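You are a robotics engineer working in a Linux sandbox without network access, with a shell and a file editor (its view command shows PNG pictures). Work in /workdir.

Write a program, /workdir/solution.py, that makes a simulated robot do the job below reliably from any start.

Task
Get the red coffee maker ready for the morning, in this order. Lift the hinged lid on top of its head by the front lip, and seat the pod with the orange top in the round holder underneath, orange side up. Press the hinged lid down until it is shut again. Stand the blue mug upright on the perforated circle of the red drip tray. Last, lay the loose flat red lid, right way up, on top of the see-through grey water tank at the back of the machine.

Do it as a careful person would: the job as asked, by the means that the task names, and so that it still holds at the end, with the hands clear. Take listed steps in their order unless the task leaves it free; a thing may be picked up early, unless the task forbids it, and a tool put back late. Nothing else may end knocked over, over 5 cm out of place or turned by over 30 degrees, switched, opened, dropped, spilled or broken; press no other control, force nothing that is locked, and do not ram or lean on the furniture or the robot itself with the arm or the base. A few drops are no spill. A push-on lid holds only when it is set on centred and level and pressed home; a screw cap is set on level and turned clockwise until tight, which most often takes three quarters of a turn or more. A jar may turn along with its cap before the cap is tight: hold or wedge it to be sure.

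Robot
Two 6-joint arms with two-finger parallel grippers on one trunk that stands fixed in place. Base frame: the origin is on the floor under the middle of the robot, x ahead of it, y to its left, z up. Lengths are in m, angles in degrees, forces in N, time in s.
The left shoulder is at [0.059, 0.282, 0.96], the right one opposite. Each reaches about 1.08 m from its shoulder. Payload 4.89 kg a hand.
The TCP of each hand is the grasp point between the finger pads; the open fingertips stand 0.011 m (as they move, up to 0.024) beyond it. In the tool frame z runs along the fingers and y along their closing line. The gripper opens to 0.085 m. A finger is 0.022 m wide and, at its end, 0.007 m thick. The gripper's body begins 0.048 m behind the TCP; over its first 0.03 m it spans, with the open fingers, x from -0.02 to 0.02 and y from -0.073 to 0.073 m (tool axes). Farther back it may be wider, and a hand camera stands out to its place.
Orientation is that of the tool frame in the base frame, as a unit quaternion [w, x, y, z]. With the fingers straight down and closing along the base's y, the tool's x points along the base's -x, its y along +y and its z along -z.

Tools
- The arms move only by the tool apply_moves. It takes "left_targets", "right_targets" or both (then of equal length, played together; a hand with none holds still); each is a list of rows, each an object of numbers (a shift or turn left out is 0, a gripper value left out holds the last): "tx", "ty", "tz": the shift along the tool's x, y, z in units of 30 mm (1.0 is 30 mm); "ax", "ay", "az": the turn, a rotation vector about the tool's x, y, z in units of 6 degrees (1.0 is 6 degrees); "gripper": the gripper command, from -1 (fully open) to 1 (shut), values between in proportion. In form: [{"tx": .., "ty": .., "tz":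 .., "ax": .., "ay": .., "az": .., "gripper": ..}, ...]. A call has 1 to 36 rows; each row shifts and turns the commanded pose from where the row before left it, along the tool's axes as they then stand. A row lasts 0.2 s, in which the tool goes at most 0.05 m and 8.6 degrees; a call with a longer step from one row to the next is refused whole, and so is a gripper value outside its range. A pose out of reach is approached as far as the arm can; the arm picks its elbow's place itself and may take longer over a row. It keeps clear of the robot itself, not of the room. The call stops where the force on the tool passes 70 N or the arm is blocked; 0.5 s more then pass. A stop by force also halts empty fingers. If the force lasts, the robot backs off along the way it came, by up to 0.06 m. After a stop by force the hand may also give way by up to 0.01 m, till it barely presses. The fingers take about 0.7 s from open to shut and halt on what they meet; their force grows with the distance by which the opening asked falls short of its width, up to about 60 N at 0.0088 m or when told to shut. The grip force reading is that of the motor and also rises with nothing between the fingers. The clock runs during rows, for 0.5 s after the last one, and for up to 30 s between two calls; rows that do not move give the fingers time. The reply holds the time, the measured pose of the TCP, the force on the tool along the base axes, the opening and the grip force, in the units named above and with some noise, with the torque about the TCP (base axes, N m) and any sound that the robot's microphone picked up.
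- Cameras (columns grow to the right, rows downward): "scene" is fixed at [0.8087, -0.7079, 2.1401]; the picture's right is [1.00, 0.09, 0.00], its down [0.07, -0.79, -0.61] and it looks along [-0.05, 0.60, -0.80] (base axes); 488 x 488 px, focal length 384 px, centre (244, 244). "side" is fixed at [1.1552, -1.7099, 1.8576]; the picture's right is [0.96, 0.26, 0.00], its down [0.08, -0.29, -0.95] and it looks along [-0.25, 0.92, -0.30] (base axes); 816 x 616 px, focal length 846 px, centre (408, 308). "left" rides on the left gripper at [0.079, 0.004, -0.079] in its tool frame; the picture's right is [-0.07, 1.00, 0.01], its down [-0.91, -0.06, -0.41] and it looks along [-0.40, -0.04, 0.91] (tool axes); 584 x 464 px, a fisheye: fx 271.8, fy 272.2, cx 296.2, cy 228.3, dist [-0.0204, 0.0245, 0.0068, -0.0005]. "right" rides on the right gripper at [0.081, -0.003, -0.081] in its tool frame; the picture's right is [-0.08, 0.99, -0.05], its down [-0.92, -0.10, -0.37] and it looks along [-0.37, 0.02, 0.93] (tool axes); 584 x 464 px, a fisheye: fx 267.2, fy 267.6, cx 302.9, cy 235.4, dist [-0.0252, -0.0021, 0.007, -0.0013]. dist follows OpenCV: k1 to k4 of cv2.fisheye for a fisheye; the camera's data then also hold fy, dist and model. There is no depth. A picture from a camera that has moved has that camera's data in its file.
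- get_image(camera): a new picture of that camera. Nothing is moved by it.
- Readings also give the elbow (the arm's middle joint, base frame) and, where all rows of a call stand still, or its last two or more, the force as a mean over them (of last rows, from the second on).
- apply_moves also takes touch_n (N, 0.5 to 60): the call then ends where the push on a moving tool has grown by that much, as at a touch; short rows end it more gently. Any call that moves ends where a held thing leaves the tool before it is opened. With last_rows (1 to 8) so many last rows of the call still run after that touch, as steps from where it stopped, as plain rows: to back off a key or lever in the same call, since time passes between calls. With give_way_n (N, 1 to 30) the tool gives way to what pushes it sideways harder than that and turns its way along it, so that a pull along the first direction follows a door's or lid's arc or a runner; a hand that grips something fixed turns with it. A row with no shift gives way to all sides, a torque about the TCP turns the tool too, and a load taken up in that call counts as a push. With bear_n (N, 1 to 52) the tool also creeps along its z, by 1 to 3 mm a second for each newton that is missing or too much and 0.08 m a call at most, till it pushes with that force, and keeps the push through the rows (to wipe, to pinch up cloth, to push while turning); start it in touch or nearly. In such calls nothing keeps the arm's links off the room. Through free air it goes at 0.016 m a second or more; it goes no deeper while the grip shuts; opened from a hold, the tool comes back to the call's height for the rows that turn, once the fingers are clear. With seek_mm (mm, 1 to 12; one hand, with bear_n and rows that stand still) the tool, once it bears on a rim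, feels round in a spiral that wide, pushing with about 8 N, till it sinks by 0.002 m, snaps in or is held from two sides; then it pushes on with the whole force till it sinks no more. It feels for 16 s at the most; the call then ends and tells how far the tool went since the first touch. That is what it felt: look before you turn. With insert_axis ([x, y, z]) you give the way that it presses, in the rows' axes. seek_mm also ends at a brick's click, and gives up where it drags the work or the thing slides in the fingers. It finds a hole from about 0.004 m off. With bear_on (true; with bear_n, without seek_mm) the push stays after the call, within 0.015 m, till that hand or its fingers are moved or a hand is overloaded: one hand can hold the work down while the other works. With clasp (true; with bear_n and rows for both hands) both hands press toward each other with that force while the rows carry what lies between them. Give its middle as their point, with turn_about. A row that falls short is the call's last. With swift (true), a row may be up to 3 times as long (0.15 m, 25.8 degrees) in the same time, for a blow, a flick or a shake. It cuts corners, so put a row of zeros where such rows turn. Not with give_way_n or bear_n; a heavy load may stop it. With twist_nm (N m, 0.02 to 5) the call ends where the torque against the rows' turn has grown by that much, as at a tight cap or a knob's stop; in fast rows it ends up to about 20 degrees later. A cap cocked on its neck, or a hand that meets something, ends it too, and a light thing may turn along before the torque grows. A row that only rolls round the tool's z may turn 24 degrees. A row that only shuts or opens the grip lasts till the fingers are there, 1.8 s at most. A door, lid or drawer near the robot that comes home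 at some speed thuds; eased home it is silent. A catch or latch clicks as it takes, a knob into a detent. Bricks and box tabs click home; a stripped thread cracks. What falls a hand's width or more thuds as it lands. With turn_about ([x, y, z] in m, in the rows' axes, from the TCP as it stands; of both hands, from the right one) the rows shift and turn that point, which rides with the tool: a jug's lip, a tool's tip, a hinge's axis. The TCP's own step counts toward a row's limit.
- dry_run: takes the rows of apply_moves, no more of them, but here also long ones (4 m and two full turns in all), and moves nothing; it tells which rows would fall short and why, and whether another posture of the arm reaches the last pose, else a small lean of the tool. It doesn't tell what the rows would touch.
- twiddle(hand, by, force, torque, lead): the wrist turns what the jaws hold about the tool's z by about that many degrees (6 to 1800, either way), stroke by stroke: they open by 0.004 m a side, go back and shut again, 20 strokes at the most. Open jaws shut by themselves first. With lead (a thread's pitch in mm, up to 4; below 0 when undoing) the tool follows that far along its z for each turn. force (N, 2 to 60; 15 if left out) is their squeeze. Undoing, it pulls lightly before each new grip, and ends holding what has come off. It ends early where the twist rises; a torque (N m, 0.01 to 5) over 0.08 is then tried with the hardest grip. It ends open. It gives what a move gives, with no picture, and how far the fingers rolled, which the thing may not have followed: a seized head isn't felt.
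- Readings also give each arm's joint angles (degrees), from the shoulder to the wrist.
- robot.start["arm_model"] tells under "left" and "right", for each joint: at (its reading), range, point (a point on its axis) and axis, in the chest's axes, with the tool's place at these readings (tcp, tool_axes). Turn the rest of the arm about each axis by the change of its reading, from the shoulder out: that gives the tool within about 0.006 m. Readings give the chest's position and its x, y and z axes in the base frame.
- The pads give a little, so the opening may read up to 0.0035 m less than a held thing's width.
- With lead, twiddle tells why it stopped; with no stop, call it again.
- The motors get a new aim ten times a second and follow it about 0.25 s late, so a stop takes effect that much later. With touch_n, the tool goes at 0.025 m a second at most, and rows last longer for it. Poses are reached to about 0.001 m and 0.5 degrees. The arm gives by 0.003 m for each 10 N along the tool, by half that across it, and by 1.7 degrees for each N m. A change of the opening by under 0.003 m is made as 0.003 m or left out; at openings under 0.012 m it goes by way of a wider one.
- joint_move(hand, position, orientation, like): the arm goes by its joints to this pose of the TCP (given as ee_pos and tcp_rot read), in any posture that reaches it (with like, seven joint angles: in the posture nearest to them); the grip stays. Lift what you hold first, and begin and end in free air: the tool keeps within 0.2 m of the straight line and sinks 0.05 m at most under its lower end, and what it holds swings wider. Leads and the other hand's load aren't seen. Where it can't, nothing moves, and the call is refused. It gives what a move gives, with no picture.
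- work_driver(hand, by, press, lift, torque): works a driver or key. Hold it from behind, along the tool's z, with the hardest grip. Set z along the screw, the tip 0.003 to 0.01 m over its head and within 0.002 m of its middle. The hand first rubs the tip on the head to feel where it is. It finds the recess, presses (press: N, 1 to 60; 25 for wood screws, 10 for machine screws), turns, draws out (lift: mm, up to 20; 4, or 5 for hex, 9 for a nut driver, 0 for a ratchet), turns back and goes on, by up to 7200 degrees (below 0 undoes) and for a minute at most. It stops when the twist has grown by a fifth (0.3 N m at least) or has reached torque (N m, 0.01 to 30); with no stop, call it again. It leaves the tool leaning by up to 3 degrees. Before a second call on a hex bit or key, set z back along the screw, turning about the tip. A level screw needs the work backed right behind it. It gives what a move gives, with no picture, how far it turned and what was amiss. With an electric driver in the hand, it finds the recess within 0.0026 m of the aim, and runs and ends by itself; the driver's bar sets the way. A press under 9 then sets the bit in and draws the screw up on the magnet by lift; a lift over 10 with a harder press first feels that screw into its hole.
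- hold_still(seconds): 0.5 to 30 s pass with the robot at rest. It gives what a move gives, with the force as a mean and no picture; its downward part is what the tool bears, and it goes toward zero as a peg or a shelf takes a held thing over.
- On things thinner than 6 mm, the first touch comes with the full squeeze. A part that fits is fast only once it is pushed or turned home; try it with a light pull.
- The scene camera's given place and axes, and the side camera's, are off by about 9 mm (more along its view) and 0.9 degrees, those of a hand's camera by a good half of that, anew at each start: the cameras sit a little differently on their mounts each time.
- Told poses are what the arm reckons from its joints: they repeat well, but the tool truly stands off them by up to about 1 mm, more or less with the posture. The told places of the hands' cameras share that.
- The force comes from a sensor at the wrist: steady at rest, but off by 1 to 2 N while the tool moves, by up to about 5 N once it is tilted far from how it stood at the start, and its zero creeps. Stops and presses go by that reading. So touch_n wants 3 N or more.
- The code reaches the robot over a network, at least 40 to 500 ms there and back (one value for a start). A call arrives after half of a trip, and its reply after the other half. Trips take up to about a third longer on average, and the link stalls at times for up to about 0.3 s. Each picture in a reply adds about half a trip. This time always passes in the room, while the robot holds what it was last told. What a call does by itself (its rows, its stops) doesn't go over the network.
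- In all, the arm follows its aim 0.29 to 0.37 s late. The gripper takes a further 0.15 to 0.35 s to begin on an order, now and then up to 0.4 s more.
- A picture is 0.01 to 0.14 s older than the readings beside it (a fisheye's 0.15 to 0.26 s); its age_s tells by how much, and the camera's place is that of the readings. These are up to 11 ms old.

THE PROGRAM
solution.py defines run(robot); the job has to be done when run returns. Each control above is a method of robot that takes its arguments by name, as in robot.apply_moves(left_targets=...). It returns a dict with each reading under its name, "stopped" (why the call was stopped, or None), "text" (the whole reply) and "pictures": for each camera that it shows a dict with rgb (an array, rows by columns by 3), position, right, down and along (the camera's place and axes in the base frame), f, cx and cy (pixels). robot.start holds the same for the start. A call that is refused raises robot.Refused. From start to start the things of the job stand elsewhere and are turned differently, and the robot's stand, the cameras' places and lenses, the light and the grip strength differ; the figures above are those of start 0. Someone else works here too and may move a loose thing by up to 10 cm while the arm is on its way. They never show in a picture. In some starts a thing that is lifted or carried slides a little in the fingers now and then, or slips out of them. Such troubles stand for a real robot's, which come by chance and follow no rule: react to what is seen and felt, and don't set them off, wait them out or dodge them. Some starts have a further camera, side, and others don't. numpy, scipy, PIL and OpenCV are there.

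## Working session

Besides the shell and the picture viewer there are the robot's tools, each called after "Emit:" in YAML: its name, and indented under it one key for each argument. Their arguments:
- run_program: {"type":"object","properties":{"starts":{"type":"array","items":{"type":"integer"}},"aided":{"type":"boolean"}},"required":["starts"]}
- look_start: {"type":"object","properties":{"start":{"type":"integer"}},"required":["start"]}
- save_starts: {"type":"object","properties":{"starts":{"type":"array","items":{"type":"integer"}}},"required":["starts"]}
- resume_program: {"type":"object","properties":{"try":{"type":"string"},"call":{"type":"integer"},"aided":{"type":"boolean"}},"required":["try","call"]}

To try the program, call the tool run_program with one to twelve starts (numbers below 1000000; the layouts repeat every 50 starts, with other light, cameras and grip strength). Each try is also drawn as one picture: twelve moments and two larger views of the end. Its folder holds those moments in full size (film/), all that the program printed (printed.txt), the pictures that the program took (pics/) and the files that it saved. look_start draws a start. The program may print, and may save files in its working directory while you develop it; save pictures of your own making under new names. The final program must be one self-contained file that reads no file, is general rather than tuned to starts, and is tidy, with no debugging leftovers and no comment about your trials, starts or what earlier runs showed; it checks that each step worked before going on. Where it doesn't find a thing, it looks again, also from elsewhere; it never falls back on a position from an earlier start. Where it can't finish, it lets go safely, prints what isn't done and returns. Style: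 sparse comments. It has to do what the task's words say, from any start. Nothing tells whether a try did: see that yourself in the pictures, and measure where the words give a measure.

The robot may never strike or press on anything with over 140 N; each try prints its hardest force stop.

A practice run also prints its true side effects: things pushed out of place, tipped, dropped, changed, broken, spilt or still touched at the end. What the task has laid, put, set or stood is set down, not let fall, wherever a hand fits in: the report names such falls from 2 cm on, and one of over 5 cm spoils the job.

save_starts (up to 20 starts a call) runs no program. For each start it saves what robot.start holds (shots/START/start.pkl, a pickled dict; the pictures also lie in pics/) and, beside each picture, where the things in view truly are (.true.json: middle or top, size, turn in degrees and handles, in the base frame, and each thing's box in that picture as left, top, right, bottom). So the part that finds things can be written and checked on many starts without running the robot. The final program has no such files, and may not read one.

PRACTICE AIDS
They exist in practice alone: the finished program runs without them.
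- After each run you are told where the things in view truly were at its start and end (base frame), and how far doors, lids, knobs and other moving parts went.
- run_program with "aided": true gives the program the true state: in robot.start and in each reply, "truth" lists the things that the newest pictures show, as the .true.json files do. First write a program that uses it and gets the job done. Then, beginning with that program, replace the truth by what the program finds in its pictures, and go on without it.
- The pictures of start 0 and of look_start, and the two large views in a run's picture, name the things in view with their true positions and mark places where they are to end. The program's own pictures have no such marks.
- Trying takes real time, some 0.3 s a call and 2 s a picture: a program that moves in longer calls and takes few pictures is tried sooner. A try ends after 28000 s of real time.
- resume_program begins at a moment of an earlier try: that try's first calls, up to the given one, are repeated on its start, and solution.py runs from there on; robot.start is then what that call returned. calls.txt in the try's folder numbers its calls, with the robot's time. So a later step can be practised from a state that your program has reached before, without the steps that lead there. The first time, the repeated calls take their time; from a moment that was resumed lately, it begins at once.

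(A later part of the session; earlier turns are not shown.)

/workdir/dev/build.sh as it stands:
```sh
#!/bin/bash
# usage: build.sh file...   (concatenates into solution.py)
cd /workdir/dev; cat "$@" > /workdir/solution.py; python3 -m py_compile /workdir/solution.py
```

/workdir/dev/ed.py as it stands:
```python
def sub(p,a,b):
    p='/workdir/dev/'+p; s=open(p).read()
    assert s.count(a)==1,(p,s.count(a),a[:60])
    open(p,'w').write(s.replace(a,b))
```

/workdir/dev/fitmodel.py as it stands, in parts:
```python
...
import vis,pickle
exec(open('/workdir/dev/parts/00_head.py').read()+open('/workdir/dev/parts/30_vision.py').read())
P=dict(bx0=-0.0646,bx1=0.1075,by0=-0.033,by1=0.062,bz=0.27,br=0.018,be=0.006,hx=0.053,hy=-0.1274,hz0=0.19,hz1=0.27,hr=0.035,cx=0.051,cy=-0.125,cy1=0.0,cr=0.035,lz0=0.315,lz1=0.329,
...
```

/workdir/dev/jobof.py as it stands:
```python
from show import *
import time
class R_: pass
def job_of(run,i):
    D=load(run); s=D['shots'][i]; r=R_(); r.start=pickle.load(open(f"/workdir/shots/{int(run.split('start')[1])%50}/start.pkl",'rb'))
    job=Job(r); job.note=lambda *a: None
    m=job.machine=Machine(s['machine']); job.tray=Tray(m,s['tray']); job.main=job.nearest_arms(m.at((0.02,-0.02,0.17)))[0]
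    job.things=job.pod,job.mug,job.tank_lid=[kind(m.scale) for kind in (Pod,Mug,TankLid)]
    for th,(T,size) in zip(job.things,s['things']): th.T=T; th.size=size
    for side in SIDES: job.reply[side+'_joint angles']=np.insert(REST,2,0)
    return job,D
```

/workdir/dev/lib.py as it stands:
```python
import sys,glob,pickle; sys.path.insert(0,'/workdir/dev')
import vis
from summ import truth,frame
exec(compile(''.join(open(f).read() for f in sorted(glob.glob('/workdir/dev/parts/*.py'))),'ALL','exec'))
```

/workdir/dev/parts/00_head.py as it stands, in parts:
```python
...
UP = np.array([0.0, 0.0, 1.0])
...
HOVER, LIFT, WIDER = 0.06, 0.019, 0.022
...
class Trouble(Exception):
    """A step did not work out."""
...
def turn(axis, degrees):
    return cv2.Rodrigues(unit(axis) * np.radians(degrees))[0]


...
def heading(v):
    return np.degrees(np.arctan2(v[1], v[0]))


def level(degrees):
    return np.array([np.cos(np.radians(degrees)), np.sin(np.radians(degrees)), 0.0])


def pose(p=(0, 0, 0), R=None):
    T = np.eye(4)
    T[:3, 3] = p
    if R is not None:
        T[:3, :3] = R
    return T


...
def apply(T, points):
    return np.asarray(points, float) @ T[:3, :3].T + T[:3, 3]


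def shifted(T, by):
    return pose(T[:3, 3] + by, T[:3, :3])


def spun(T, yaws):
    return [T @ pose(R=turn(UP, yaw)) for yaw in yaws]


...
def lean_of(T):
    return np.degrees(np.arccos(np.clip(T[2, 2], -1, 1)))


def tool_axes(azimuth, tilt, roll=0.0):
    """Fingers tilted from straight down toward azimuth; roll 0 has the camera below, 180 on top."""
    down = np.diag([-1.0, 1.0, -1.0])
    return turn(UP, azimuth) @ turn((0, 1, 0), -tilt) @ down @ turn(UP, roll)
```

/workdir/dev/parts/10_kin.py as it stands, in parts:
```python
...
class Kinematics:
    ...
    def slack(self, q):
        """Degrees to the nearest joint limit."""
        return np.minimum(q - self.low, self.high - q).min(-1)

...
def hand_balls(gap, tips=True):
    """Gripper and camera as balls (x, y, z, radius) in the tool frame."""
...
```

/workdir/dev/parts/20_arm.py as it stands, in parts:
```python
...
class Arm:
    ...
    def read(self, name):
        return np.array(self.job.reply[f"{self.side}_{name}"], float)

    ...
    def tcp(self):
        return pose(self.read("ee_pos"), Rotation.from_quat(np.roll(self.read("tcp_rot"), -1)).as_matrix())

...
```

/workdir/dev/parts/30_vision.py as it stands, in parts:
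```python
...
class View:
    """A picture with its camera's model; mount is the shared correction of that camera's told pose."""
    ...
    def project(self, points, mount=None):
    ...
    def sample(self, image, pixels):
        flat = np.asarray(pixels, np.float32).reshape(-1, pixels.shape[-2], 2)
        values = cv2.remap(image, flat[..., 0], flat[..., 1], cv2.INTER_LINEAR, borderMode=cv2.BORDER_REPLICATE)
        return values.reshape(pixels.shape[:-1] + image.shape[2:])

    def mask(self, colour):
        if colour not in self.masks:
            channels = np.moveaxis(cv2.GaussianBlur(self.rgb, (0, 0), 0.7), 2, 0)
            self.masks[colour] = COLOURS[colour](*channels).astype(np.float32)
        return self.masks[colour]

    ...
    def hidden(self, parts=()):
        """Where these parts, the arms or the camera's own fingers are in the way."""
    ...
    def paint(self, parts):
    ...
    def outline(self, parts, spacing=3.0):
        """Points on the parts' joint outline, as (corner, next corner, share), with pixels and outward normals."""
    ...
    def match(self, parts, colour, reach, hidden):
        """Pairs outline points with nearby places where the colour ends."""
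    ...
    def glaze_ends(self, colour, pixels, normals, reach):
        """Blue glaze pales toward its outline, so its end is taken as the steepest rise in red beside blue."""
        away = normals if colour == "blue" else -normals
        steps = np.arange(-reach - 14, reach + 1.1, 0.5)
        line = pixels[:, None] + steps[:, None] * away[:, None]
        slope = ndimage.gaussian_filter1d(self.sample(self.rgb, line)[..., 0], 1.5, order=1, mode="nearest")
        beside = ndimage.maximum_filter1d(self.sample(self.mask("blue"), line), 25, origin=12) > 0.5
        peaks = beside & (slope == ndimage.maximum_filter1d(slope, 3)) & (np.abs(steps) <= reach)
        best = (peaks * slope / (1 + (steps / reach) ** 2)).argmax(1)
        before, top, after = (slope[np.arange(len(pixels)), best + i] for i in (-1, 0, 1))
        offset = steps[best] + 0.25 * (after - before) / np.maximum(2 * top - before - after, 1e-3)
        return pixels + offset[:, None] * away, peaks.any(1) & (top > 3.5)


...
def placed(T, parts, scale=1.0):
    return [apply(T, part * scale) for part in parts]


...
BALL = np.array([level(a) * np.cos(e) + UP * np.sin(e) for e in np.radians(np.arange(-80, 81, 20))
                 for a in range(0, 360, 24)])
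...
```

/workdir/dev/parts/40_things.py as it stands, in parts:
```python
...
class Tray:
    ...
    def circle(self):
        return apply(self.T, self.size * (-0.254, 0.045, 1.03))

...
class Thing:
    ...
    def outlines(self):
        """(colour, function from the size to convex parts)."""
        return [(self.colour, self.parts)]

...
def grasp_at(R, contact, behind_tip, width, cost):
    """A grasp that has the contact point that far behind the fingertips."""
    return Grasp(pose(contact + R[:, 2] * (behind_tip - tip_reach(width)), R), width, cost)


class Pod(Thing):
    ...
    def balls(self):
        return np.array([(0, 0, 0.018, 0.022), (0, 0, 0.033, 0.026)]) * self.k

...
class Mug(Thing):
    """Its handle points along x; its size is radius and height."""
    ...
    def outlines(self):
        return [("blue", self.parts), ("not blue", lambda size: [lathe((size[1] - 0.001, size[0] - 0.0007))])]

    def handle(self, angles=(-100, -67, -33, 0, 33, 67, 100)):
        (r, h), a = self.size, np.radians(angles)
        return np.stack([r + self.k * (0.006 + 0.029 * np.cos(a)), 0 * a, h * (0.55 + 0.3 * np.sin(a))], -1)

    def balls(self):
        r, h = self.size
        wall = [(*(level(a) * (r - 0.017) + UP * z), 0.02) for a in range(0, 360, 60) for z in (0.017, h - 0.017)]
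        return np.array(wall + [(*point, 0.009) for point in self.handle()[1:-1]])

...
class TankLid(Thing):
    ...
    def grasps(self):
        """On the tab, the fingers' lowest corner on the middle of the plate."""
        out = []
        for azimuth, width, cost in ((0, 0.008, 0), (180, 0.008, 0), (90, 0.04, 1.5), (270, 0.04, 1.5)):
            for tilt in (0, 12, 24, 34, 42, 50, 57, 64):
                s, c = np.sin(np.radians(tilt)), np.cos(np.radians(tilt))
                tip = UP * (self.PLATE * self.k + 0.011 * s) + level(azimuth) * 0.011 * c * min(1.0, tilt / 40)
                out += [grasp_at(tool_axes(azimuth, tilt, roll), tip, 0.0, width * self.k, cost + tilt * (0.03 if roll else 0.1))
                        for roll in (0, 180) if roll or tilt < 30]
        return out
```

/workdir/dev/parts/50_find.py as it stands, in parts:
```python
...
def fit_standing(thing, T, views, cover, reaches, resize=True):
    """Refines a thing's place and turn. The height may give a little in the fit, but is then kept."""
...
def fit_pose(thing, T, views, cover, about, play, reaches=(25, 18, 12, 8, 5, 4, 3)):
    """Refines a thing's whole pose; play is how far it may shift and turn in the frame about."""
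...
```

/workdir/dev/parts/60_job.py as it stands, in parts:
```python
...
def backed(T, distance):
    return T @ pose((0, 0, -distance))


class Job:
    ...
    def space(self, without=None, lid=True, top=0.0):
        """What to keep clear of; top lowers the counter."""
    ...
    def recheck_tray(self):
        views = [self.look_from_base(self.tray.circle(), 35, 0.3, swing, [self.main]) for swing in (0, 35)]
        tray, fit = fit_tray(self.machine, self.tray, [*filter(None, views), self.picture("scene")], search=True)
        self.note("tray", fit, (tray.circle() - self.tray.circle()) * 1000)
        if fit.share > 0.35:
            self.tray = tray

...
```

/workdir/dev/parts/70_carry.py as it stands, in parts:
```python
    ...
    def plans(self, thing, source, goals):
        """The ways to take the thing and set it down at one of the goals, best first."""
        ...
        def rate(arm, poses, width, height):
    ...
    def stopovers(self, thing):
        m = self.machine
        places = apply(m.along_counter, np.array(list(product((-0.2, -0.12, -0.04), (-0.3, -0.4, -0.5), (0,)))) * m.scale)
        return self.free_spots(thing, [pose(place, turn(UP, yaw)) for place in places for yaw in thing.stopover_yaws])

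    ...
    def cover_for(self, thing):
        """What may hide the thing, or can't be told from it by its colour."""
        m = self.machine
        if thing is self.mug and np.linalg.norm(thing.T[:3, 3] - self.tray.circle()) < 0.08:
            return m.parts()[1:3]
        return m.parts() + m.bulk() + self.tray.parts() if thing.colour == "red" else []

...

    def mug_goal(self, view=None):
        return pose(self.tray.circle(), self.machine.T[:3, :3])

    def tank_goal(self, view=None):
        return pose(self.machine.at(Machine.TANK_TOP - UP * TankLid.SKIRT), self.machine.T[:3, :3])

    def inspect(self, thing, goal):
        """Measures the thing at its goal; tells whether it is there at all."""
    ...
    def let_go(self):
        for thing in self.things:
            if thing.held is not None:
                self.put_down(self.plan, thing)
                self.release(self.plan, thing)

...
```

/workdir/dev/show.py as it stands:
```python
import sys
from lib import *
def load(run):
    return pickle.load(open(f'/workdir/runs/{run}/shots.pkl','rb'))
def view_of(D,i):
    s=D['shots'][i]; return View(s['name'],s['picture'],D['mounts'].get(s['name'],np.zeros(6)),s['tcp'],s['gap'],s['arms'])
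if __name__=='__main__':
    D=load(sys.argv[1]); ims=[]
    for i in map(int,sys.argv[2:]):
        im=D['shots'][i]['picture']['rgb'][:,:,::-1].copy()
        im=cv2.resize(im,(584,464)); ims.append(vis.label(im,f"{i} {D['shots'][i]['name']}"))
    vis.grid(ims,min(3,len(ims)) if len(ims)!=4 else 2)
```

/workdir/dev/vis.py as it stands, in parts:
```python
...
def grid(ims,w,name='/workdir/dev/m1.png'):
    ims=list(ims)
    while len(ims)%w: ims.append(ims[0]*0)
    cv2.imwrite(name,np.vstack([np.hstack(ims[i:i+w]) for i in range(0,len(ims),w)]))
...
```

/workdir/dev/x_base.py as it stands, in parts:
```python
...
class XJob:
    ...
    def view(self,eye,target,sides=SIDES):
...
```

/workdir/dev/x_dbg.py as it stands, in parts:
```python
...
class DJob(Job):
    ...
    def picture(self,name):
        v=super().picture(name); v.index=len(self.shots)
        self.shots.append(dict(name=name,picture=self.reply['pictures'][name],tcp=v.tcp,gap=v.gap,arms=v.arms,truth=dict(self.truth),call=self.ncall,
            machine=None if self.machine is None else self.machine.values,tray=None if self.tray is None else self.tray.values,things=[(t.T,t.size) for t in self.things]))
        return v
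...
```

Emit:
run_program:
  starts: [18,20,22,23,24,25,26,27]
  aided: true

```text
start 18: the program ran to its end; ended at 337 s after 176 calls; force stops 0; side effects: none; picture: runs/033_start18/film.png
truly, at the start (base frame, m): coffee maker lid middle [0.829, 0.122, 1.258], turned to -0.0 degrees (shut 0.0, open 80.0); mild coffee pod middle [0.706, -0.141, 0.95], turned -168.0 degrees; mug middle [0.647, -0.484, 0.975], turned 180.0 degrees; drip tray top [0.793, 0.081, 0.961], turned -19.0 degrees; water tank lid middle [0.827, -0.197, 0.938], turned -94.0 degrees; coffee maker water tank middle [0.931, 0.256, 1.096], turned 150.0 degrees
truly, at the end (base frame, m): coffee maker lid middle [0.828, 0.123, 1.258], turned to 0.3 degrees (shut 0.0, open 80.0); mild coffee pod middle [0.819, 0.109, 1.216], turned -158.0 degrees; mug middle [0.78, 0.062, 1.01], turned -125.0 degrees; drip tray top [0.793, 0.081, 0.961], turned -19.0 degrees; water tank lid middle [0.931, 0.255, 1.212], turned -30.0 degrees; coffee maker water tank middle [0.931, 0.256, 1.096], turned 150.0 degrees
truly, parts that move: coffee maker lid turns from 0 (shut) to 80 (open) degrees: -0 at the start, -0 to 76.6 on the way, 0.3 at the end; eight ounce brew button slides from 0 (shut) to 2 (open) mm: -0 at the start, -0 to -0 on the way, -0 at the end; six ounce brew button slides from 0 (shut) to 2 (open) mm: -0 at the start, -0 to -0 on the way, -0 at the end; coffee maker power button slides from 0 (shut) to 2 (open) mm: -0 at the start, -0 to -0 on the way, -0 at the end; tap spout turns from 0 (shut) to -60 (open) degrees: 0 at the start, 0 to 0 on the way, 0 at the end; tap lever turns from 0 (shut) to 55 (open) degrees: 0 at the start, 0 to 0 on the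 way, 0 at the end; drying rack link turns from 0 (shut) to 85 (open) degrees: -0 at the start, -0 to -0 on the way, -0 at the end; drying rack link turns from 0 (shut) to 85 (open) degrees: -0 at the start, -0 to -0 on the way, -0 at the end
The coffee maker is ready.

start 20: the program ran to its end; ended at 436 s after 209 calls; force stops 0; side effects: none; picture: runs/033_start20/film.png
truly, at the start (base frame, m): coffee maker lid middle [0.837, 0.288, 1.345], turned to -0.0 degrees (shut 0.0, open 80.0); mild coffee pod middle [0.697, -0.044, 1.039], turned -101.0 degrees; mug middle [0.704, -0.191, 1.068], turned -11.0 degrees; drip tray top [0.816, 0.251, 1.053], turned -17.0 degrees; water tank lid middle [0.921, -0.132, 1.027], turned -57.0 degrees; coffee maker water tank middle [0.912, 0.438, 1.184], turned 161.0 degrees; pod coffee maker middle [0.88, 0.346, 1.168], turned -19.0 degrees; coffee maker drip tray middle [0.836, 0.242, 1.034], turned -17.0 degrees; eight ounce brew button middle [0.92, 0.287, 1.183], slid to -0.0 (shut 0.0, open 0.002); six ounce brew button middle [0.92, 0.287, 1.148], slid to -0.0 (shut 0.0, open 0.002); coffee maker power button middle [0.92, 0.287, 1.11], slid to -0.0 (shut 0.0, open 0.002)
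truly, at the end (base frame, m): coffee maker lid middle [0.836, 0.289, 1.345], turned to 0.3 degrees (shut 0.0, open 80.0); mild coffee pod middle [0.83, 0.274, 1.303], turned -82.0 degrees; pod holder top [0.83, 0.272, 1.28], turned -19.0 degrees; mug middle [0.803, 0.259, 1.106], turned 147.0 degrees; drip tray top [0.816, 0.251, 1.053], turned -17.0 degrees; water tank lid middle [0.912, 0.438, 1.3], turned -19.0 degrees; coffee maker water tank middle [0.911, 0.438, 1.184], turned 161.0 degrees
truly, parts that move: coffee maker lid turns from 0 (shut) to 80 (open) degrees: -0 at the start, -0 to 76.7 on the way, 0.3 at the end; eight ounce brew button slides from 0 (shut) to 2 (open) mm: -0 at the start, -0 to -0 on the way, -0 at the end; six ounce brew button slides from 0 (shut) to 2 (open) mm: -0 at the start, -0 to -0 on the way, -0 at the end; coffee maker power button slides from 0 (shut) to 2 (open) mm: -0 at the start, -0 to -0 on the way, -0 at the end; tap lever turns from 0 (shut) to 55 (open) degrees: 0 at the start, 0 to 0 on the way, 0 at the end; tap spout turns from 0 (shut) to -60 (open) degrees: 0 at the start, 0 to 0 on the way, 0 at the end; drying rack link turns from 0 (shut) to 85 (open) degrees: -0 at the start, -0 to -0 on the way, -0 at the end; drying rack link turns from 0 (shut) to 85 (open) degrees: -0 at the start, -0 to -0 on the way, -0 at the end
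The coffee maker is ready.

start 22: the program ran to its end; ended at 348 s after 183 calls; force stops 0; side effects: none; picture: runs/033_start22/film.png
truly, at the start (base frame, m): coffee maker lid middle [0.832, 0.255, 1.338], turned to -0.0 degrees (shut 0.0, open 80.0); mild coffee pod middle [0.679, -0.104, 1.036], turned -5.0 degrees; mug middle [0.62, -0.331, 1.065], turned -144.0 degrees; drip tray top [0.799, 0.197, 1.05], turned -19.0 degrees; water tank lid middle [0.868, -0.184, 1.024], turned 104.0 degrees; coffee maker water tank middle [0.921, 0.394, 1.179], turned 155.0 degrees; pod coffee maker middle [0.88, 0.308, 1.163], turned -25.0 degrees; coffee maker drip tray middle [0.818, 0.188, 1.032], turned -19.0 degrees; eight ounce brew button middle [0.913, 0.245, 1.178], slid to -0.0 (shut 0.0, open 0.002); six ounce brew button middle [0.913, 0.245, 1.144], slid to -0.0 (shut 0.0, open 0.002); coffee maker power button middle [0.913, 0.245, 1.105], slid to -0.0 (shut 0.0, open 0.002)
truly, at the end (base frame, m): coffee maker lid middle [0.831, 0.255, 1.338], turned to 0.3 degrees (shut 0.0, open 80.0); mild coffee pod middle [0.822, 0.238, 1.296], turned 33.0 degrees; pod holder top [0.823, 0.239, 1.273], turned -25.0 degrees; mug middle [0.793, 0.178, 1.104], turned -109.0 degrees; drip tray top [0.799, 0.197, 1.05], turned -19.0 degrees; water tank lid middle [0.921, 0.397, 1.293], turned 155.0 degrees; coffee maker water tank middle [0.92, 0.394, 1.179], turned 155.0 degrees
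truly, parts that move: coffee maker lid turns from 0 (shut) to 80 (open) degrees: -0 at the start, -0 to 76.4 on the way, 0.3 at the end; eight ounce brew button slides from 0 (shut) to 2 (open) mm: -0 at the start, -0 to -0 on the way, -0 at the end; six ounce brew button slides from 0 (shut) to 2 (open) mm: -0 at the start, -0 to -0 on the way, -0 at the end; coffee maker power button slides from 0 (shut) to 2 (open) mm: -0 at the start, -0 to -0 on the way, -0 at the end; tap lever turns from 0 (shut) to 55 (open) degrees: 0 at the start, 0 to 0 on the way, 0 at the end; tap spout turns from 0 (shut) to -60 (open) degrees: 0 at the start, 0 to 0 on the way, 0 at the end; drying rack link turns from 0 (shut) to 85 (open) degrees: -0 at the start, -0 to -0 on the way, -0 at the end; drying rack link turns from 0 (shut) to 85 (open) degrees: -0 at the start, -0 to -0 on the way, -0 at the end
The coffee maker is ready.

start 23: the program ran to its end; ended at 352 s after 181 calls; force stops 0; side effects: none; picture: runs/033_start23/film.png
truly, at the start (base frame, m): coffee maker lid middle [0.876, 0.18, 1.228], turned to -0.0 degrees (shut 0.0, open 80.0); mild coffee pod middle [0.769, -0.141, 0.952], turned 149.0 degrees; pod holder top [0.868, 0.166, 1.169], turned -28.0 degrees; mug middle [0.668, -0.336, 0.98], turned 155.0 degrees; drip tray top [0.844, 0.126, 0.966], turned -12.0 degrees; water tank lid middle [0.901, -0.271, 0.941], turned 22.0 degrees; coffee maker water tank middle [0.963, 0.303, 1.083], turned 152.0 degrees
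truly, at the end (base frame, m): coffee maker lid middle [0.875, 0.181, 1.228], turned to 0.3 degrees (shut 0.0, open 80.0); mild coffee pod middle [0.866, 0.167, 1.19], turned 157.0 degrees; pod holder top [0.867, 0.167, 1.169], turned -28.0 degrees; mug middle [0.827, 0.127, 1.016], turned 179.0 degrees; drip tray top [0.844, 0.126, 0.966], turned -12.0 degrees; water tank lid middle [0.962, 0.301, 1.187], turned 152.0 degrees; coffee maker water tank middle [0.963, 0.304, 1.083], turned 152.0 degrees
truly, parts that move: coffee maker lid turns from 0 (shut) to 80 (open) degrees: -0 at the start, -0 to 75.9 on the way, 0.3 at the end; eight ounce brew button slides from 0 (shut) to 2 (open) mm: -0 at the start, -0 to -0 on the way, -0 at the end; six ounce brew button slides from 0 (shut) to 2 (open) mm: -0 at the start, -0 to -0 on the way, -0 at the end; coffee maker power button slides from 0 (shut) to 2 (open) mm: -0 at the start, -0 to -0 on the way, -0 at the end; tap lever turns from 0 (shut) to 55 (open) degrees: 0 at the start, 0 to 0 on the way, 0 at the end; tap spout turns from 0 (shut) to -60 (open) degrees: 0 at the start, 0 to 0 on the way, 0 at the end; drying rack link turns from 0 (shut) to 85 (open) degrees: 0 at the start, 0 to 0 on the way, 0 at the end; drying rack link turns from 0 (shut) to 85 (open) degrees: 0 at the start, 0 to 0 on the way, 0 at the end
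The coffee maker is ready.

start 24: the program ran to its end; ended at 436 s after 233 calls; force stops 0; side effects: none; picture: runs/033_start24/film.png
truly, at the start (base frame, m): coffee maker lid middle [0.851, 0.212, 1.246], turned to -0.0 degrees (shut 0.0, open 80.0); mild coffee pod middle [0.685, -0.122, 0.949], turned -169.0 degrees; mug middle [0.661, -0.433, 0.974], turned -26.0 degrees; drip tray top [0.83, 0.159, 0.961], turned -15.0 degrees; water tank lid middle [0.859, -0.246, 0.937], turned -108.0 degrees; coffee maker water tank middle [0.948, 0.342, 1.09], turned 151.0 degrees
truly, at the end (base frame, m): coffee maker lid middle [0.85, 0.213, 1.246], turned to 0.3 degrees (shut 0.0, open 80.0); mild coffee pod middle [0.84, 0.197, 1.205], turned -150.0 degrees; pod holder top [0.841, 0.198, 1.183], turned -30.0 degrees; mug middle [0.848, 0.159, 1.009], turned -3.0 degrees; drip tray top [0.83, 0.159, 0.961], turned -15.0 degrees; water tank lid middle [0.947, 0.342, 1.202], turned -29.0 degrees; coffee maker water tank middle [0.947, 0.342, 1.09], turned 150.0 degrees
truly, parts that move: coffee maker lid turns from 0 (shut) to 80 (open) degrees: -0 at the start, -0 to 76.8 on the way, 0.3 at the end; eight ounce brew button slides from 0 (shut) to 2 (open) mm: -0 at the start, -0 to -0 on the way, -0 at the end; six ounce brew button slides from 0 (shut) to 2 (open) mm: -0 at the start, -0 to -0 on the way, -0 at the end; coffee maker power button slides from 0 (shut) to 2 (open) mm: -0 at the start, -0 to -0 on the way, -0 at the end; tap lever turns from 0 (shut) to 55 (open) degrees: 0 at the start, 0 to 0 on the way, 0 at the end; tap spout turns from 0 (shut) to -60 (open) degrees: 0 at the start, 0 to 0 on the way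, 0 at the end
The coffee maker is ready.

start 25: the program ran to its end; ended at 371 s after 161 calls; force stops 0; side effects: none; picture: runs/033_start25/film.png
truly, at the start (base frame, m): coffee maker lid middle [0.779, 0.311, 1.301], turned to -0.0 degrees (shut 0.0, open 80.0); mild coffee pod middle [0.659, -0.048, 0.994], turned 140.0 degrees; mug middle [0.688, -0.384, 1.021], turned -173.0 degrees; drip tray top [0.749, 0.257, 1.009], turned -28.0 degrees; water tank lid middle [0.855, -0.077, 0.982], turned -6.0 degrees; coffee maker water tank middle [0.854, 0.461, 1.14], turned 161.0 degrees; pod coffee maker middle [0.822, 0.369, 1.123], turned -19.0 degrees; coffee maker drip tray middle [0.768, 0.245, 0.99], turned -28.0 degrees; eight ounce brew button middle [0.863, 0.31, 1.138], slid to -0.0 (shut 0.0, open 0.002); six ounce brew button middle [0.863, 0.31, 1.104], slid to -0.0 (shut 0.0, open 0.002); coffee maker power button middle [0.863, 0.31, 1.065], slid to -0.0 (shut 0.0, open 0.002)
truly, at the end (base frame, m): coffee maker lid middle [0.779, 0.311, 1.301], turned to 0.3 degrees (shut 0.0, open 80.0); mild coffee pod middle [0.772, 0.292, 1.259], turned 164.0 degrees; pod holder top [0.773, 0.294, 1.236], turned -19.0 degrees; mug middle [0.74, 0.234, 1.061], turned -114.0 degrees; drip tray top [0.749, 0.258, 1.009], turned -28.0 degrees; water tank lid middle [0.853, 0.46, 1.256], turned -20.0 degrees; coffee maker water tank middle [0.854, 0.461, 1.14], turned 161.0 degrees
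truly, parts that move: coffee maker lid turns from 0 (shut) to 80 (open) degrees: -0 at the start, -0 to 76.7 on the way, 0.3 at the end; eight ounce brew button slides from 0 (shut) to 2 (open) mm: -0 at the start, -0 to -0 on the way, -0 at the end; six ounce brew button slides from 0 (shut) to 2 (open) mm: -0 at the start, -0 to -0 on the way, -0 at the end; coffee maker power button slides from 0 (shut) to 2 (open) mm: -0 at the start, -0 to -0 on the way, -0 at the end; tap spout turns from 0 (shut) to -60 (open) degrees: 0 at the start, 0 to 0 on the way, 0 at the end; tap lever turns from 0 (shut) to 55 (open) degrees: 0 at the start, 0 to 0 on the way, 0 at the end
The coffee maker is ready.

start 26: the program ran to its end; ended at 400 s after 201 calls; force stops 0; side effects: none; picture: runs/033_start26/film.png
truly, at the start (base frame, m): coffee maker lid middle [0.83, 0.179, 1.326], turned to -0.0 degrees (shut 0.0, open 80.0); mild coffee pod middle [0.719, -0.094, 1.03], turned 4.0 degrees; pod holder top [0.822, 0.164, 1.263], turned -27.0 degrees; mug middle [0.709, -0.305, 1.06], turned -42.0 degrees; drip tray top [0.808, 0.129, 1.045], turned -39.0 degrees; water tank lid middle [0.812, -0.117, 1.019], turned 88.0 degrees; coffee maker water tank middle [0.922, 0.312, 1.171], turned 153.0 degrees; pod coffee maker middle [0.879, 0.228, 1.155], turned -27.0 degrees; coffee maker drip tray middle [0.823, 0.114, 1.026], turned -39.0 degrees; eight ounce brew button middle [0.909, 0.166, 1.169], slid to -0.0 (shut 0.0, open 0.002); six ounce brew button middle [0.909, 0.166, 1.136], slid to -0.0 (shut 0.0, open 0.002); coffee maker power button middle [0.909, 0.166, 1.099], slid to -0.0 (shut 0.0, open 0.002)
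truly, at the end (base frame, m): coffee maker lid middle [0.83, 0.179, 1.327], turned to 0.3 degrees (shut 0.0, open 80.0); mild coffee pod middle [0.821, 0.164, 1.286], turned 1.0 degrees; pod holder top [0.822, 0.164, 1.263], turned -27.0 degrees; mug middle [0.808, 0.11, 1.098], turned -92.0 degrees; drip tray top [0.808, 0.129, 1.045], turned -39.0 degrees; water tank lid middle [0.921, 0.312, 1.283], turned 154.0 degrees; coffee maker water tank middle [0.922, 0.312, 1.171], turned 153.0 degrees
truly, parts that move: coffee maker lid turns from 0 (shut) to 80 (open) degrees: -0 at the start, -0 to 77.1 on the way, 0.3 at the end; eight ounce brew button slides from 0 (shut) to 2 (open) mm: -0 at the start, -0 to -0 on the way, -0 at the end; six ounce brew button slides from 0 (shut) to 2 (open) mm: -0 at the start, -0 to -0 on the way, -0 at the end; coffee maker power button slides from 0 (shut) to 2 (open) mm: -0 at the start, -0 to -0 on the way, -0 at the end; tap spout turns from 0 (shut) to -60 (open) degrees: 0 at the start, 0 to 0 on the way, 0 at the end; tap lever turns from 0 (shut) to 55 (open) degrees: 0 at the start, 0 to 0 on the way, 0 at the end
The coffee maker is ready.

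start 27: the program ran to its end; ended at 360 s after 163 calls; force stops 0; side effects: none; picture: runs/033_start27/film.png
truly, at the start (base frame, m): coffee maker lid middle [0.848, 0.193, 1.125], turned to -0.0 degrees (shut 0.0, open 80.0); mild coffee pod middle [0.677, -0.102, 0.854], turned 69.0 degrees; mug middle [0.66, -0.317, 0.877], turned -142.0 degrees; drip tray top [0.833, 0.146, 0.865], turned -32.0 degrees; water tank lid middle [0.86, -0.114, 0.844], turned 91.0 degrees; coffee maker water tank middle [0.929, 0.317, 0.983], turned 154.0 degrees
truly, at the end (base frame, m): coffee maker lid middle [0.848, 0.194, 1.125], turned to 0.3 degrees (shut 0.0, open 80.0); mild coffee pod middle [0.842, 0.18, 1.088], turned 75.0 degrees; pod holder top [0.841, 0.179, 1.067], turned -26.0 degrees; mug middle [0.826, 0.132, 0.908], turned -119.0 degrees; drip tray top [0.833, 0.146, 0.865], turned -32.0 degrees; water tank lid middle [0.93, 0.316, 1.085], turned 153.0 degrees; coffee maker water tank middle [0.929, 0.317, 0.983], turned 154.0 degrees
truly, parts that move: coffee maker lid turns from 0 (shut) to 80 (open) degrees: -0 at the start, -0 to 76.8 on the way, 0.3 at the end; eight ounce brew button slides from 0 (shut) to 2 (open) mm: -0 at the start, -0 to -0 on the way, -0 at the end; six ounce brew button slides from 0 (shut) to 2 (open) mm: -0 at the start, -0 to -0 on the way, -0 at the end; coffee maker power button slides from 0 (shut) to 2 (open) mm: -0 at the start, -0 to -0 on the way, -0 at the end; tap spout turns from 0 (shut) to -60 (open) degrees: 0 at the start, 0 to 0 on the way, 0 at the end; tap lever turns from 0 (shut) to 55 (open) degrees: 0 at the start, 0 to 0 on the way, 0 at the end; drying rack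 link turns from 0 (shut) to 85 (open) degrees: -0 at the start, -0 to -0 on the way, 0 at the end; drying rack link turns from 0 (shut) to 85 (open) degrees: -0 at the start, -0 to -0 on the way, -0 at the end
The coffee maker is ready.
```

```bash
cd /workdir/dev; sed -i "s/ or t.startswith('recheck failed')//" brief.py; python3 brief.py 033 | cut -c1-900
```

```text
18: S0.63[0.6 -2.3 1.1] |pod 2.8 L 35.0 I0.85[-4.6 1.6 0.6] 0.6/0 P16.9 |mug 1.7 R 55.0 slid4 I0.44[-3. -2.5 -1.] 0.7/0 |lid 0.2 R via 0.0 slid6 |lid 1.6 L 42.0 I0.85[-0.7 -0.5 1.1] 0.6/0 [176 p69] FINAL lid 0.3 mug 2.5/0 tank 1.0/0 yaw 0.0
20: S0.61[0.6 -0.6 -0.] |pod 3.0 L 45.0 I0.63[-0.7 1.7 -0.1] 1.8/0 P8.7 |mug 2.1 R via 20.0 |mug 1.0 L 55.0 I0.53[2. -1.2 0.4] 0.7/0 |lid 2.6 R via 24.0 |lid 1.7 L 42.0 I0.83[-0.1 -0.1 1.9] 0.8/0 [209 p83] FINAL lid 0.3 mug 4.8/0 tank 1.0/0 yaw 0.0
22: S0.62[0.1 -0.5 -0.3] |pod 3.5 L 45.0 I0.56[-0.8 -2.5 0.] 2.5/0 P18.4 |mug 1.3 R 55.0 I0.43[2.2 -6.5 2.2] 2.3/0 |lid 3.0 R via 12.0 |lid 1.7 L 42.0 I0.88[1.5 2.9 1.] 0.6/0 [183 p70] FINAL lid 0.3 mug 0.5/0 tank 3.2/0 yaw 0.1
23: S0.60[0.6 -1.2 0.2] |pod 3.0 L 35.0 I0.61[-1.6 -0.7 -0.7] 3.0/0 P14.1 |mug 2.0 R 55.0 I0.46[-5.4 -3.1 0.7] 3.6/0 |lid 2.3 R via 12.0 |lid 1.7 L 42.0 I0.89[-0.8 -3.1 1.4] 1.0/0 [181 p71] FINAL lid 0.3 mug 1.6/0 tank 3.2/0 yaw -0.1
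24: S0.60[0.1 0.8 2.] |pod 2.7 L 35.0 I0.81[-5. -1.6 0.9] 0.6/0 P17.3 |mug 4.6 R 42.0 I0.39[-4.7 -7.2 -3.1] 7.0/0 |mug 5.1 R 56.0 I0.43[-1.5 -11.4 -1.9] 6.2/0 |mug 5.0 R 56.0 slid3 I0.42[-1.8 -7.2 -3.1] 6.6/0 |mug 5.2 R 56.0 I0.42[-3.2 -8.9 -1.4] 5.4/0 |lid 0.3 R via 0.0 |lid 1.6 L 42.0 slid4 I0.90[-0.1 0.1 0.5] 0.4/0 [233 p90] FINAL lid 0.3 mug 2.2/0 tank 0.0/0 yaw -0.4
25: S0.59[-1. 0.3 0.1] |pod 2.4 L 35.0 I0.62[-2.6 -2.1 -0.4] 2.2/0 P0.6 |mug 3.0 R 45.0 I0.38[-3.8 -7.2 3.7] 0.5/0 |lid 4.6 L 24.0 I0.92[-1.1 -0.1 1.3] 0.3/0 [161 p65] FINAL lid 0.3 mug 5.8/0 tank 1.4/0 yaw -0.6
26: S0.58[0.6 -0. -0.5] |pod 3.1 L 45.0 [38 p14] TROUBLE the pod is no longer where it was |pod 3.1 L 45.0 I0.62[-2. 1. -0.6] 2.3/0 P6.2 |mug 1.7 R via 20.0 |mug 1.0 R 55.0 I0.41[-1.1 -8. -0.4] 3.6/0 |lid 0.6 R via 12.0 |lid 1.6 L 42.0 slid4 I0.90[0.2 -0.4 2.3] 0.6/0 [201 p80] FINAL lid 0.3 mug 0.8/0 tank 1.0/0 yaw 0.3
27: S0.65[1.5 -0.7 0.8] |pod 2.1 L 25.0 I0.79[1.7 0.1 -0.1] 1.8/0 P26.9 |mug 1.2 R 55.0 I0.36[-1.2 -1.3 -0.1] 1.5/0 |lid 5.4 L 42.0 I0.89[-1. -0.1 1.2] 1.1/0 [163 p62] FINAL lid 0.3 mug 2.5/0 tank 1.4/0 yaw -0.8
```

```bash
cd /workdir/dev; for s in 22 24 25 26; do grep -E "inspect.*mug|located.*mug" /workdir/runs/033_start$s/log.txt | head -2 | sed -E 's/ +/ /g' | cut -c1-130; done; cat > v5.py <<'E'
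from jobof import *
ims=[]
for a in sys.argv[1:]:
    run,i=a.split(':'); i=int(i); job,D=job_of(run,i); mug=job.mug; t=D['shots'][i]['truth']['mug']
    ms=[s['truth']['mug'] for s in D['shots']][0]['size']
    c=np.array(t['centre'])-level(t['yaw'])*(ms[0]-ms[1])/2-UP*ms[2]/2; T=pose(c); mug.T=T
    for j in (i-1,i):
        v=view_of(D,j); p=v.project(c[None]+UP*0.05)[0]; S=2.6; h=88
        M=np.array([[S,0,-S*(p[0]-h)],[0,S,-S*(p[1]-h)]]); im=cv2.warpAffine(D['shots'][j]['picture']['rgb'][:,:,::-1],M,(int(2*h*S),)*2,flags=cv2.INTER_CUBIC)
        hid=v.hidden(job.cover_for(mug))
        for col,parts in mug.outlines():
            P=placed(T,parts(np.array([ms[1]/2,ms[2]])))
            for q in v.outline(P)[3]: cv2.circle(im,tuple(np.round(M@[*q,1]).astype(int)),1,(0,255,0),-1)
            for q in v.match(P,col,18,hid)[3]: cv2.circle(im,tuple(np.round(M@[*q,1]).astype(int)),2,(0,255,255) if col=='blue' else (255,0,255),-1)
        ims.append(im)
vis.grid(ims,4)
E
f(){ grep -E "inspect.*mug" /workdir/runs/033_start$1/log.txt | head -1 | sed -E 's/.* p([0-9]+) .*/\1/'; }; python3 v5.py 033_start24:$(f 24) 033_start26:$(f 26)
```

```text
[99 p36 201s] located fit 0.56/202 mug err [ 0.3 -2.4 0.8] yaw 0.8 lean 0.0/0 size [-1.4 -0.8]
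[123 p46 242s] inspect fit 0.43/189 [ 2.2 -6.5 2.2] mug err [ 1.2 -4.3 0.4] yaw 2.4 lean 2.3/0 size [-1.4 -0.8]
[97 p35 203s] located fit 0.54/168 mug err [-0.2 -0.9 1.6] yaw 3.3 lean 0.0/0 size [-1.2 -2. ]
[121 p45 247s] inspect fit 0.39/156 [-4.7 -7.2 -3.1] mug err [-1. -0.1 -4.6] yaw 7.3 lean 7.0/0 size [-1.2 -2. ]
[95 p36 231s] located fit 0.50/164 mug err [ 0.6 -0.7 1.6] yaw -0.2 lean 0.0/0 size [-2.3 -1.2]
[120 p47 286s] inspect fit 0.38/150 [-3.8 -7.2 3.7] mug err [-1.8 -2.5 0.8] yaw -0.4 lean 0.5/0 size [-2.3 -1.2]
[101 p38 213s] located fit 0.59/197 mug err [ 0.3 1.1 -0.7] yaw 3.1 lean 0.0/0 size [-1.8 -0.2]
[124 p48 258s] located fit 0.50/169 mug err [ 1.2 -1.6 -0.5] yaw 1.4 lean 0.0/0 size [-0.9 0.1]
```

View /workdir/dev/m1.png

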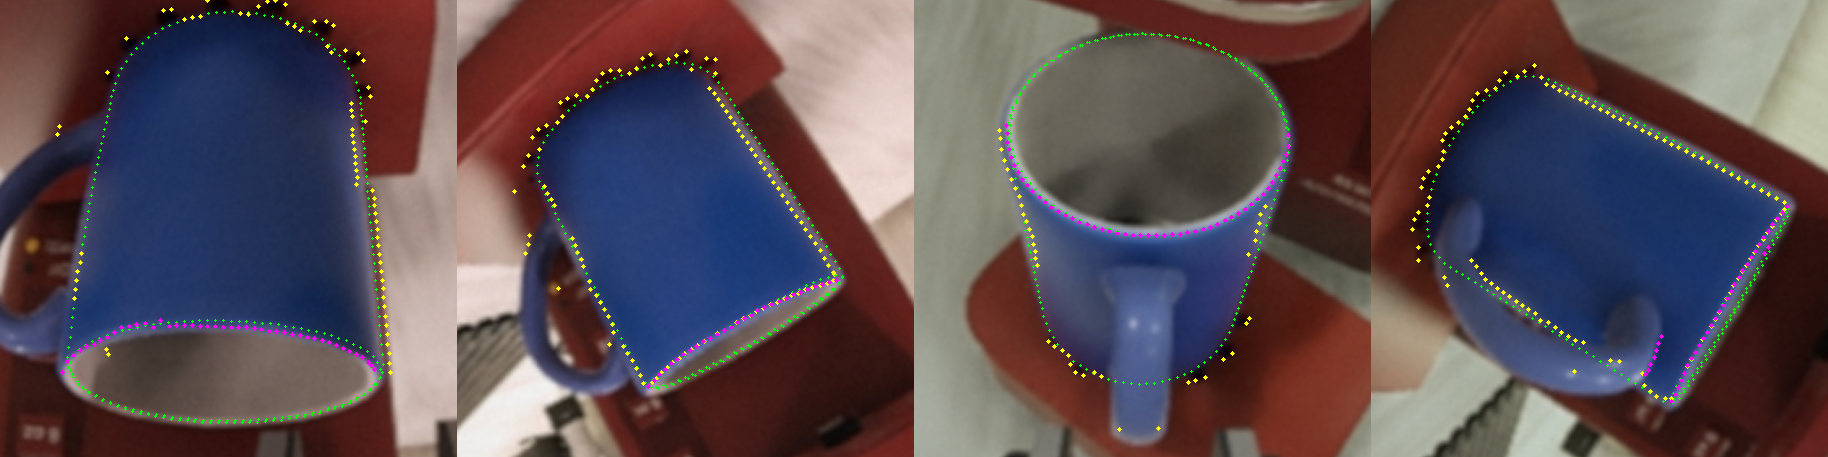

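```bash
cd /workdir/dev; cat > t_mug.py <<'E'
from jobof import *
import re
from multiprocessing import Pool
cv2.setNumThreads(1)
old=View.glaze_ends
def make(wide,w,thr):
  def glaze_ends(self, colour, pixels, normals, reach):
        away = normals if colour == "blue" else -normals
        steps = np.arange(-reach - 14, reach + 1.1, 0.5)
        line = pixels[:, None] + steps[:, None] * away[:, None]
        prof=self.sample(self.rgb, line)
        sharp,soft=(ndimage.gaussian_filter1d(prof, s, axis=1, order=1, mode="nearest") for s in (1.5,5))
        slope = np.linalg.norm((sharp-wide*soft)*w,axis=-1)
        if colour!='blue': slope=sharp[...,0]
        beside = ndimage.maximum_filter1d(self.sample(self.mask("blue"), line), 25, origin=12) > 0.5
        peaks = beside & (slope == ndimage.maximum_filter1d(slope, 3)) & (np.abs(steps) <= reach)
        best = (peaks * slope / (1 + (steps / reach) ** 2)).argmax(1)
        before, top, after = (slope[np.arange(len(pixels)), best + i] for i in (-1, 0, 1))
        offset = steps[best] + 0.25 * (after - before) / np.maximum(2 * top - before - after, 1e-3)
        return pixels + offset[:, None] * away, peaks.any(1) & (top > thr)
  return glaze_ends
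VAR=[old,make(0,(1,1,1),3.5),make(0.7,(1,1,1),2.5),make(0.7,(0.6,1,1),2.0)]
def one(d):
    run=d.split('/')[-1]; L=open(d+'/log.txt').read(); out=[]
    ins=[int(x) for x in re.findall(r' p(\d+) \d+s\] inspect.*mug',L)]; low=[int(x) for x in re.findall(r' p(\d+) \d+s\] lowered.*mug',L)]; loc=[int(x) for x in re.findall(r' p(\d+) \d+s\] located.*mug',L)]
    if not ins: return []
    job,D=job_of(run,ins[0]); mug=job.mug; ms=D['shots'][0]['truth']['mug']['size']
    def true(i):
        t=D['shots'][i]['truth']['mug']; return pose(np.array(t['centre'])-level(t['yaw'])*(ms[0]-ms[1])/2-UP*ms[2]/2,turn(UP,t['yaw']))
    for f in VAR:
        View.glaze_ends=f; row=[]
        mug.size=Mug(mug.k).size; i=loc[0]; T=true(i); T[2,3]=job.machine.counter
        fit=fit_standing(mug,shifted(T,(0.001,0.001,0)),[view_of(D,i-3),view_of(D,i-2)],[],(9,6,4,3,2.5)); mug.size=fit.size
        row+=[np.linalg.norm((fit.T-T)[:2,3])*1000,fit.share*10,(fit.size[0]*2-ms[1])*1000]
        i=ins[0]; T=mug.T=true(i)
        for wob in (6,0.5):
            fit=fit_pose(mug,shifted(T,(0.003,0.003,0)),[view_of(D,i-1),view_of(D,i)],job.cover_for(mug),pose(T[:3,3]+UP*0.055),(0.01,0.01,0.005,wob,wob,wob))
            row+=[np.linalg.norm((apply(fit.T,UP*0.055)-T[:3,3])[:2])*1000,lean_of(fit.T)]
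        row+=[fit.share*10]
        i=max(x for x in low if x<ins[0]); v=view_of(D,i); T=mug.T=true(i)
        pinch=pose(apply(v.tcp,UP*0.013),turn(UP,heading(v.tcp[:,1])-90))
        fit=fit_pose(mug,T,[v],job.cover_for(mug),pinch,mug.play)
        row+=[np.linalg.norm((fit.T-T)[:2,3])*1000,lean_of(fit.T),D['shots'][i]['truth']['mug']['tilt'],fit.share*10]
        out.append(row)
    return [out]
with Pool(2) as p: R=np.array(sum(p.map(one,sorted(glob.glob('/workdir/runs/03[03]_start*'))),[]))
np.set_printoptions(precision=1,suppress=True,linewidth=200)
print('loc err share dia | insp6 err lean | insp.5 err lean share | hold err lean truelean share'); print(R.mean(0)); print(R.max(0))
E
python3 t_mug.py
```

```text
loc err share dia | insp6 err lean | insp.5 err lean share | hold err lean truelean share
[[ 1.6  5.5 -1.   2.7  2.2  1.8  0.4  4.3  2.7  2.2  1.6  4.4]
 [ 1.5  5.7 -0.8  2.1  0.4  2.   0.3  6.1  3.2  1.6  1.6  6.3]
 [ 1.5  5.8 -0.7  2.   0.4  2.   0.3  6.2  3.4  1.8  1.6  6.3]
 [ 1.5  5.8 -0.7  2.   0.4  2.   0.3  6.2  3.3  1.8  1.6  6.3]]
[[ 2.7  6.  -0.1  6.1  6.9  3.   0.8  5.3  7.7  4.6  6.   6.3]
 [ 2.7  6.3  0.2  3.7  0.8  3.8  0.6  7.8  5.4  5.2  6.   8.6]
 [ 2.6  6.3  0.2  3.6  0.9  3.7  0.5  7.7  8.   7.1  6.   8.5]
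 [ 2.6  6.3  0.3  3.6  0.8  3.6  0.5  7.7  7.3  6.6  6.   8.7]]
```

```bash
cd /workdir/dev; python3 - <<'E'
from ed import sub
sub('parts/30_vision.py','''so its end is taken as the steepest rise in red beside blue."""''','''so its end is taken as the sharpest change beside blue."""''')
sub('parts/30_vision.py','''        slope = ndimage.gaussian_filter1d(self.sample(self.rgb, line)[..., 0], 1.5, order=1, mode="nearest")
''','''        change = ndimage.gaussian_filter1d(self.sample(self.rgb, line), 1.5, axis=1, order=1, mode="nearest")
        slope = np.linalg.norm(change, axis=-1) if colour == "blue" else change[..., 0]
''')
E
cat > t_dbg1.py <<'E'
from t_plan import *
np.set_printoptions(precision=3,suppress=True,linewidth=200)
job=make(15); m=job.machine; th=job.tank_lid; job.pod.T=job.mug.T=None; print(m.values); goal=job.tank_goal(); print(goal[:3,3],th.T[:3,3],heading(th.T[:,0]))
sp=job.space(th)
for arm in job.arms.values():
  for az in (0,90,180,270):
    for tilt in (24,34,42,50,57,64,72,80,88):
      for roll in (0,180):
        g=grasp_at(tool_axes(az,tilt,roll),UP*0.018+level(az)*0.006,0,0.008 if az%180==0 else 0.04,0)
        T=goal@g.T; c,q=arm.rate([T,backed(T,HOVER),shifted(T,UP*0.02)],sp,hand_balls(g.width+WIDER,False))
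        if c[0]>-0.03: print(arm.side,az,tilt,roll,c,arm.kin.slack(q).round(),q[0].round())
print(len(job.plans(th,th.T,spun(goal,th.yaws))), len(job.stopovers(th)))
E
python3 t_dbg1.py
```

```text
[  0.832  -0.336   0.979 -68.839   1.027   0.   ]
[ 0.938 -0.319  1.251] [ 0.515 -0.668  0.979] -69.0
right 90 34 0 [-0.029 -1.    -1.   ] [ 5. nan nan] [ -6.  45.  19.  94.  75. -23.]
right 90 34 180 [ 0.028 -1.    -1.   ] [ 5. nan nan] [ -6.  45.  19.  94.  75. 157.]
right 90 42 180 [-0.004  0.03   0.014] [13. 15. 13.] [ -8.  36.  39. 114.  71. 158.]
right 90 50 180 [-0.022  0.013 -0.01 ] [11. 13. 11.] [ -9.  32.  52. 129.  68. 160.]
right 90 57 180 [-0.023 -0.01  -0.021] [ 9. 10.  9.] [ -9.  30.  59. 142.  65. 162.]
0 103
```

```bash
cd /workdir/dev; sed -i 's/for tilt in (0, 12, 24, 34, 42, 50, 57, 64):/for tilt in (0, 12, 24, 33, 37, 40, 43, 50, 57, 64):/' parts/40_things.py; python3 t_plan.py t 15 12 4 0 34
cat > t_tray.py <<'E'
from jobof import *
import re
for d in sorted(glob.glob('/workdir/runs/03[03]_start*')):
    run=d.split('/')[-1]; L=open(d+'/log.txt').read()
    ins=[int(x) for x in re.findall(r' p(\d+) \d+s\] inspect.*mug',L)]; low=[int(x) for x in re.findall(r' p(\d+) \d+s\] lowered.*mug',L)]
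    if not ins: continue
    i=max(x for x in low if x<ins[0]); job,D=job_of(run,i); mug=job.mug; v=view_of(D,i); m=job.machine
    hid=v.hidden(m.parts()+placed(mug.T,mug.parts(mug.size*1.1))+[apply(mug.T,np.vstack([p+0.012*BALL for p in mug.handle()]))])
    out=[]
    for sh in ((0,0,0),(0.02,0,0),(-0.02,0,0),(0,-0.02,0),(0,-0.06,0)):
        shown=v.paint([p+sh for p in job.tray.parts()])>hid; out.append(f"{v.mask('red')[shown].mean():.2f}/{shown.sum()}")
    print(run,*out,re.findall(r'tray (fit \S+) \[(.*?)\]',L))
E
python3 t_tray.py 2>/dev/null | sed -E 's/ +/ /g'
```

```text
15: | (6.5)r 6.5 t37 w41 c34
12: | r 4.4 t37 w39 c40
4: | l 5.5 t24 w41 c52
0: | via l 2.7 t50 w8 c39
34: | via l 2.9 t57 w8 c34
030_start10 0.98/3957 0.71/4853 0.61/4202 0.64/4305 0.15/3801 [('fit 0.81/252', ' 0.5 0.7 -0.7')]
030_start11 0.98/4784 0.72/5324 0.67/4952 0.84/4675 0.48/3153 [('fit 0.89/228', '0.8 0.1 0.1')]
030_start12 0.98/5168 0.85/4926 0.77/5416 0.78/5625 0.50/6402 [('fit 0.93/224', '-0.3 0.3 -0.2')]
030_start14 0.92/4907 0.67/4840 0.66/5576 0.68/6053 0.40/7308 [('fit 0.78/229', '1. 0.2 0.3')]
030_start16 0.99/5173 0.73/6026 0.74/4980 0.87/4508 0.38/2453 [('fit 0.88/236', '-0.4 0.2 0.1')]
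033_start18 0.96/5664 0.75/5922 0.72/5524 0.79/6185 0.47/7598 [('fit 0.91/251', '-0.5 0.3 0.6')]
033_start20 0.87/1678 0.44/779 0.59/2567 0.55/2671 0.22/4951 [('fit 0.88/252', '0.1 0. 0.3')]
033_start22 0.97/7048 0.75/8223 0.73/6779 0.86/7171 0.56/7194 [('fit 0.81/240', '-0.2 0.3 -0. ')]
033_start23 0.93/1738 0.83/942 0.67/2095 0.28/4142 0.11/10447 [('fit 0.78/223', ' 0.4 0.8 -0.6')]
033_start24 0.92/21167 0.81/17131 0.75/25247 0.67/28898 0.56/30366 [('fit 0.91/241', '0.1 0.4 0.2')]
033_start25 0.91/7218 0.69/7362 0.73/7436 0.71/8733 0.51/8658 [('fit 0.87/268', ' 0.9 -0.1 -1.8')]
033_start26 0.98/4272 0.71/4428 0.64/4878 0.74/4073 0.37/1445 [('fit 0.95/274', ' 0.1 0.2 -0.1')]
033_start27 0.95/5895 0.71/7138 0.76/5412 0.75/6234 0.44/7083 [('fit 0.98/261', ' 0. -0.1 0.3')]
```

```bash
cd /workdir/dev; python3 - <<'E'
from ed import sub
sub('parts/70_carry.py','''    def mug_goal(self, view=None):
''','''    def tray_is_gone(self, view):
        mug = [apply(self.mug.T, np.vstack([ball[:3] + 1.2 * ball[3] * BALL for ball in self.mug.balls()]))]
        shown = view.paint(self.tray.parts()) > view.hidden(self.machine.parts() + mug)
        return view.mask("red")[shown].sum() < 0.7 * shown.sum()

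    def mug_goal(self, view=None):
        if view is not None and self.tray_is_gone(view) and self.tray_is_gone(self.picture("scene")):
            self.let_go()
            self.recheck_tray()
            raise Trouble("the drip tray is no longer where it was")
''')
E
./build.sh parts/*.py x_dbg.py
```

```text
(no output)
```

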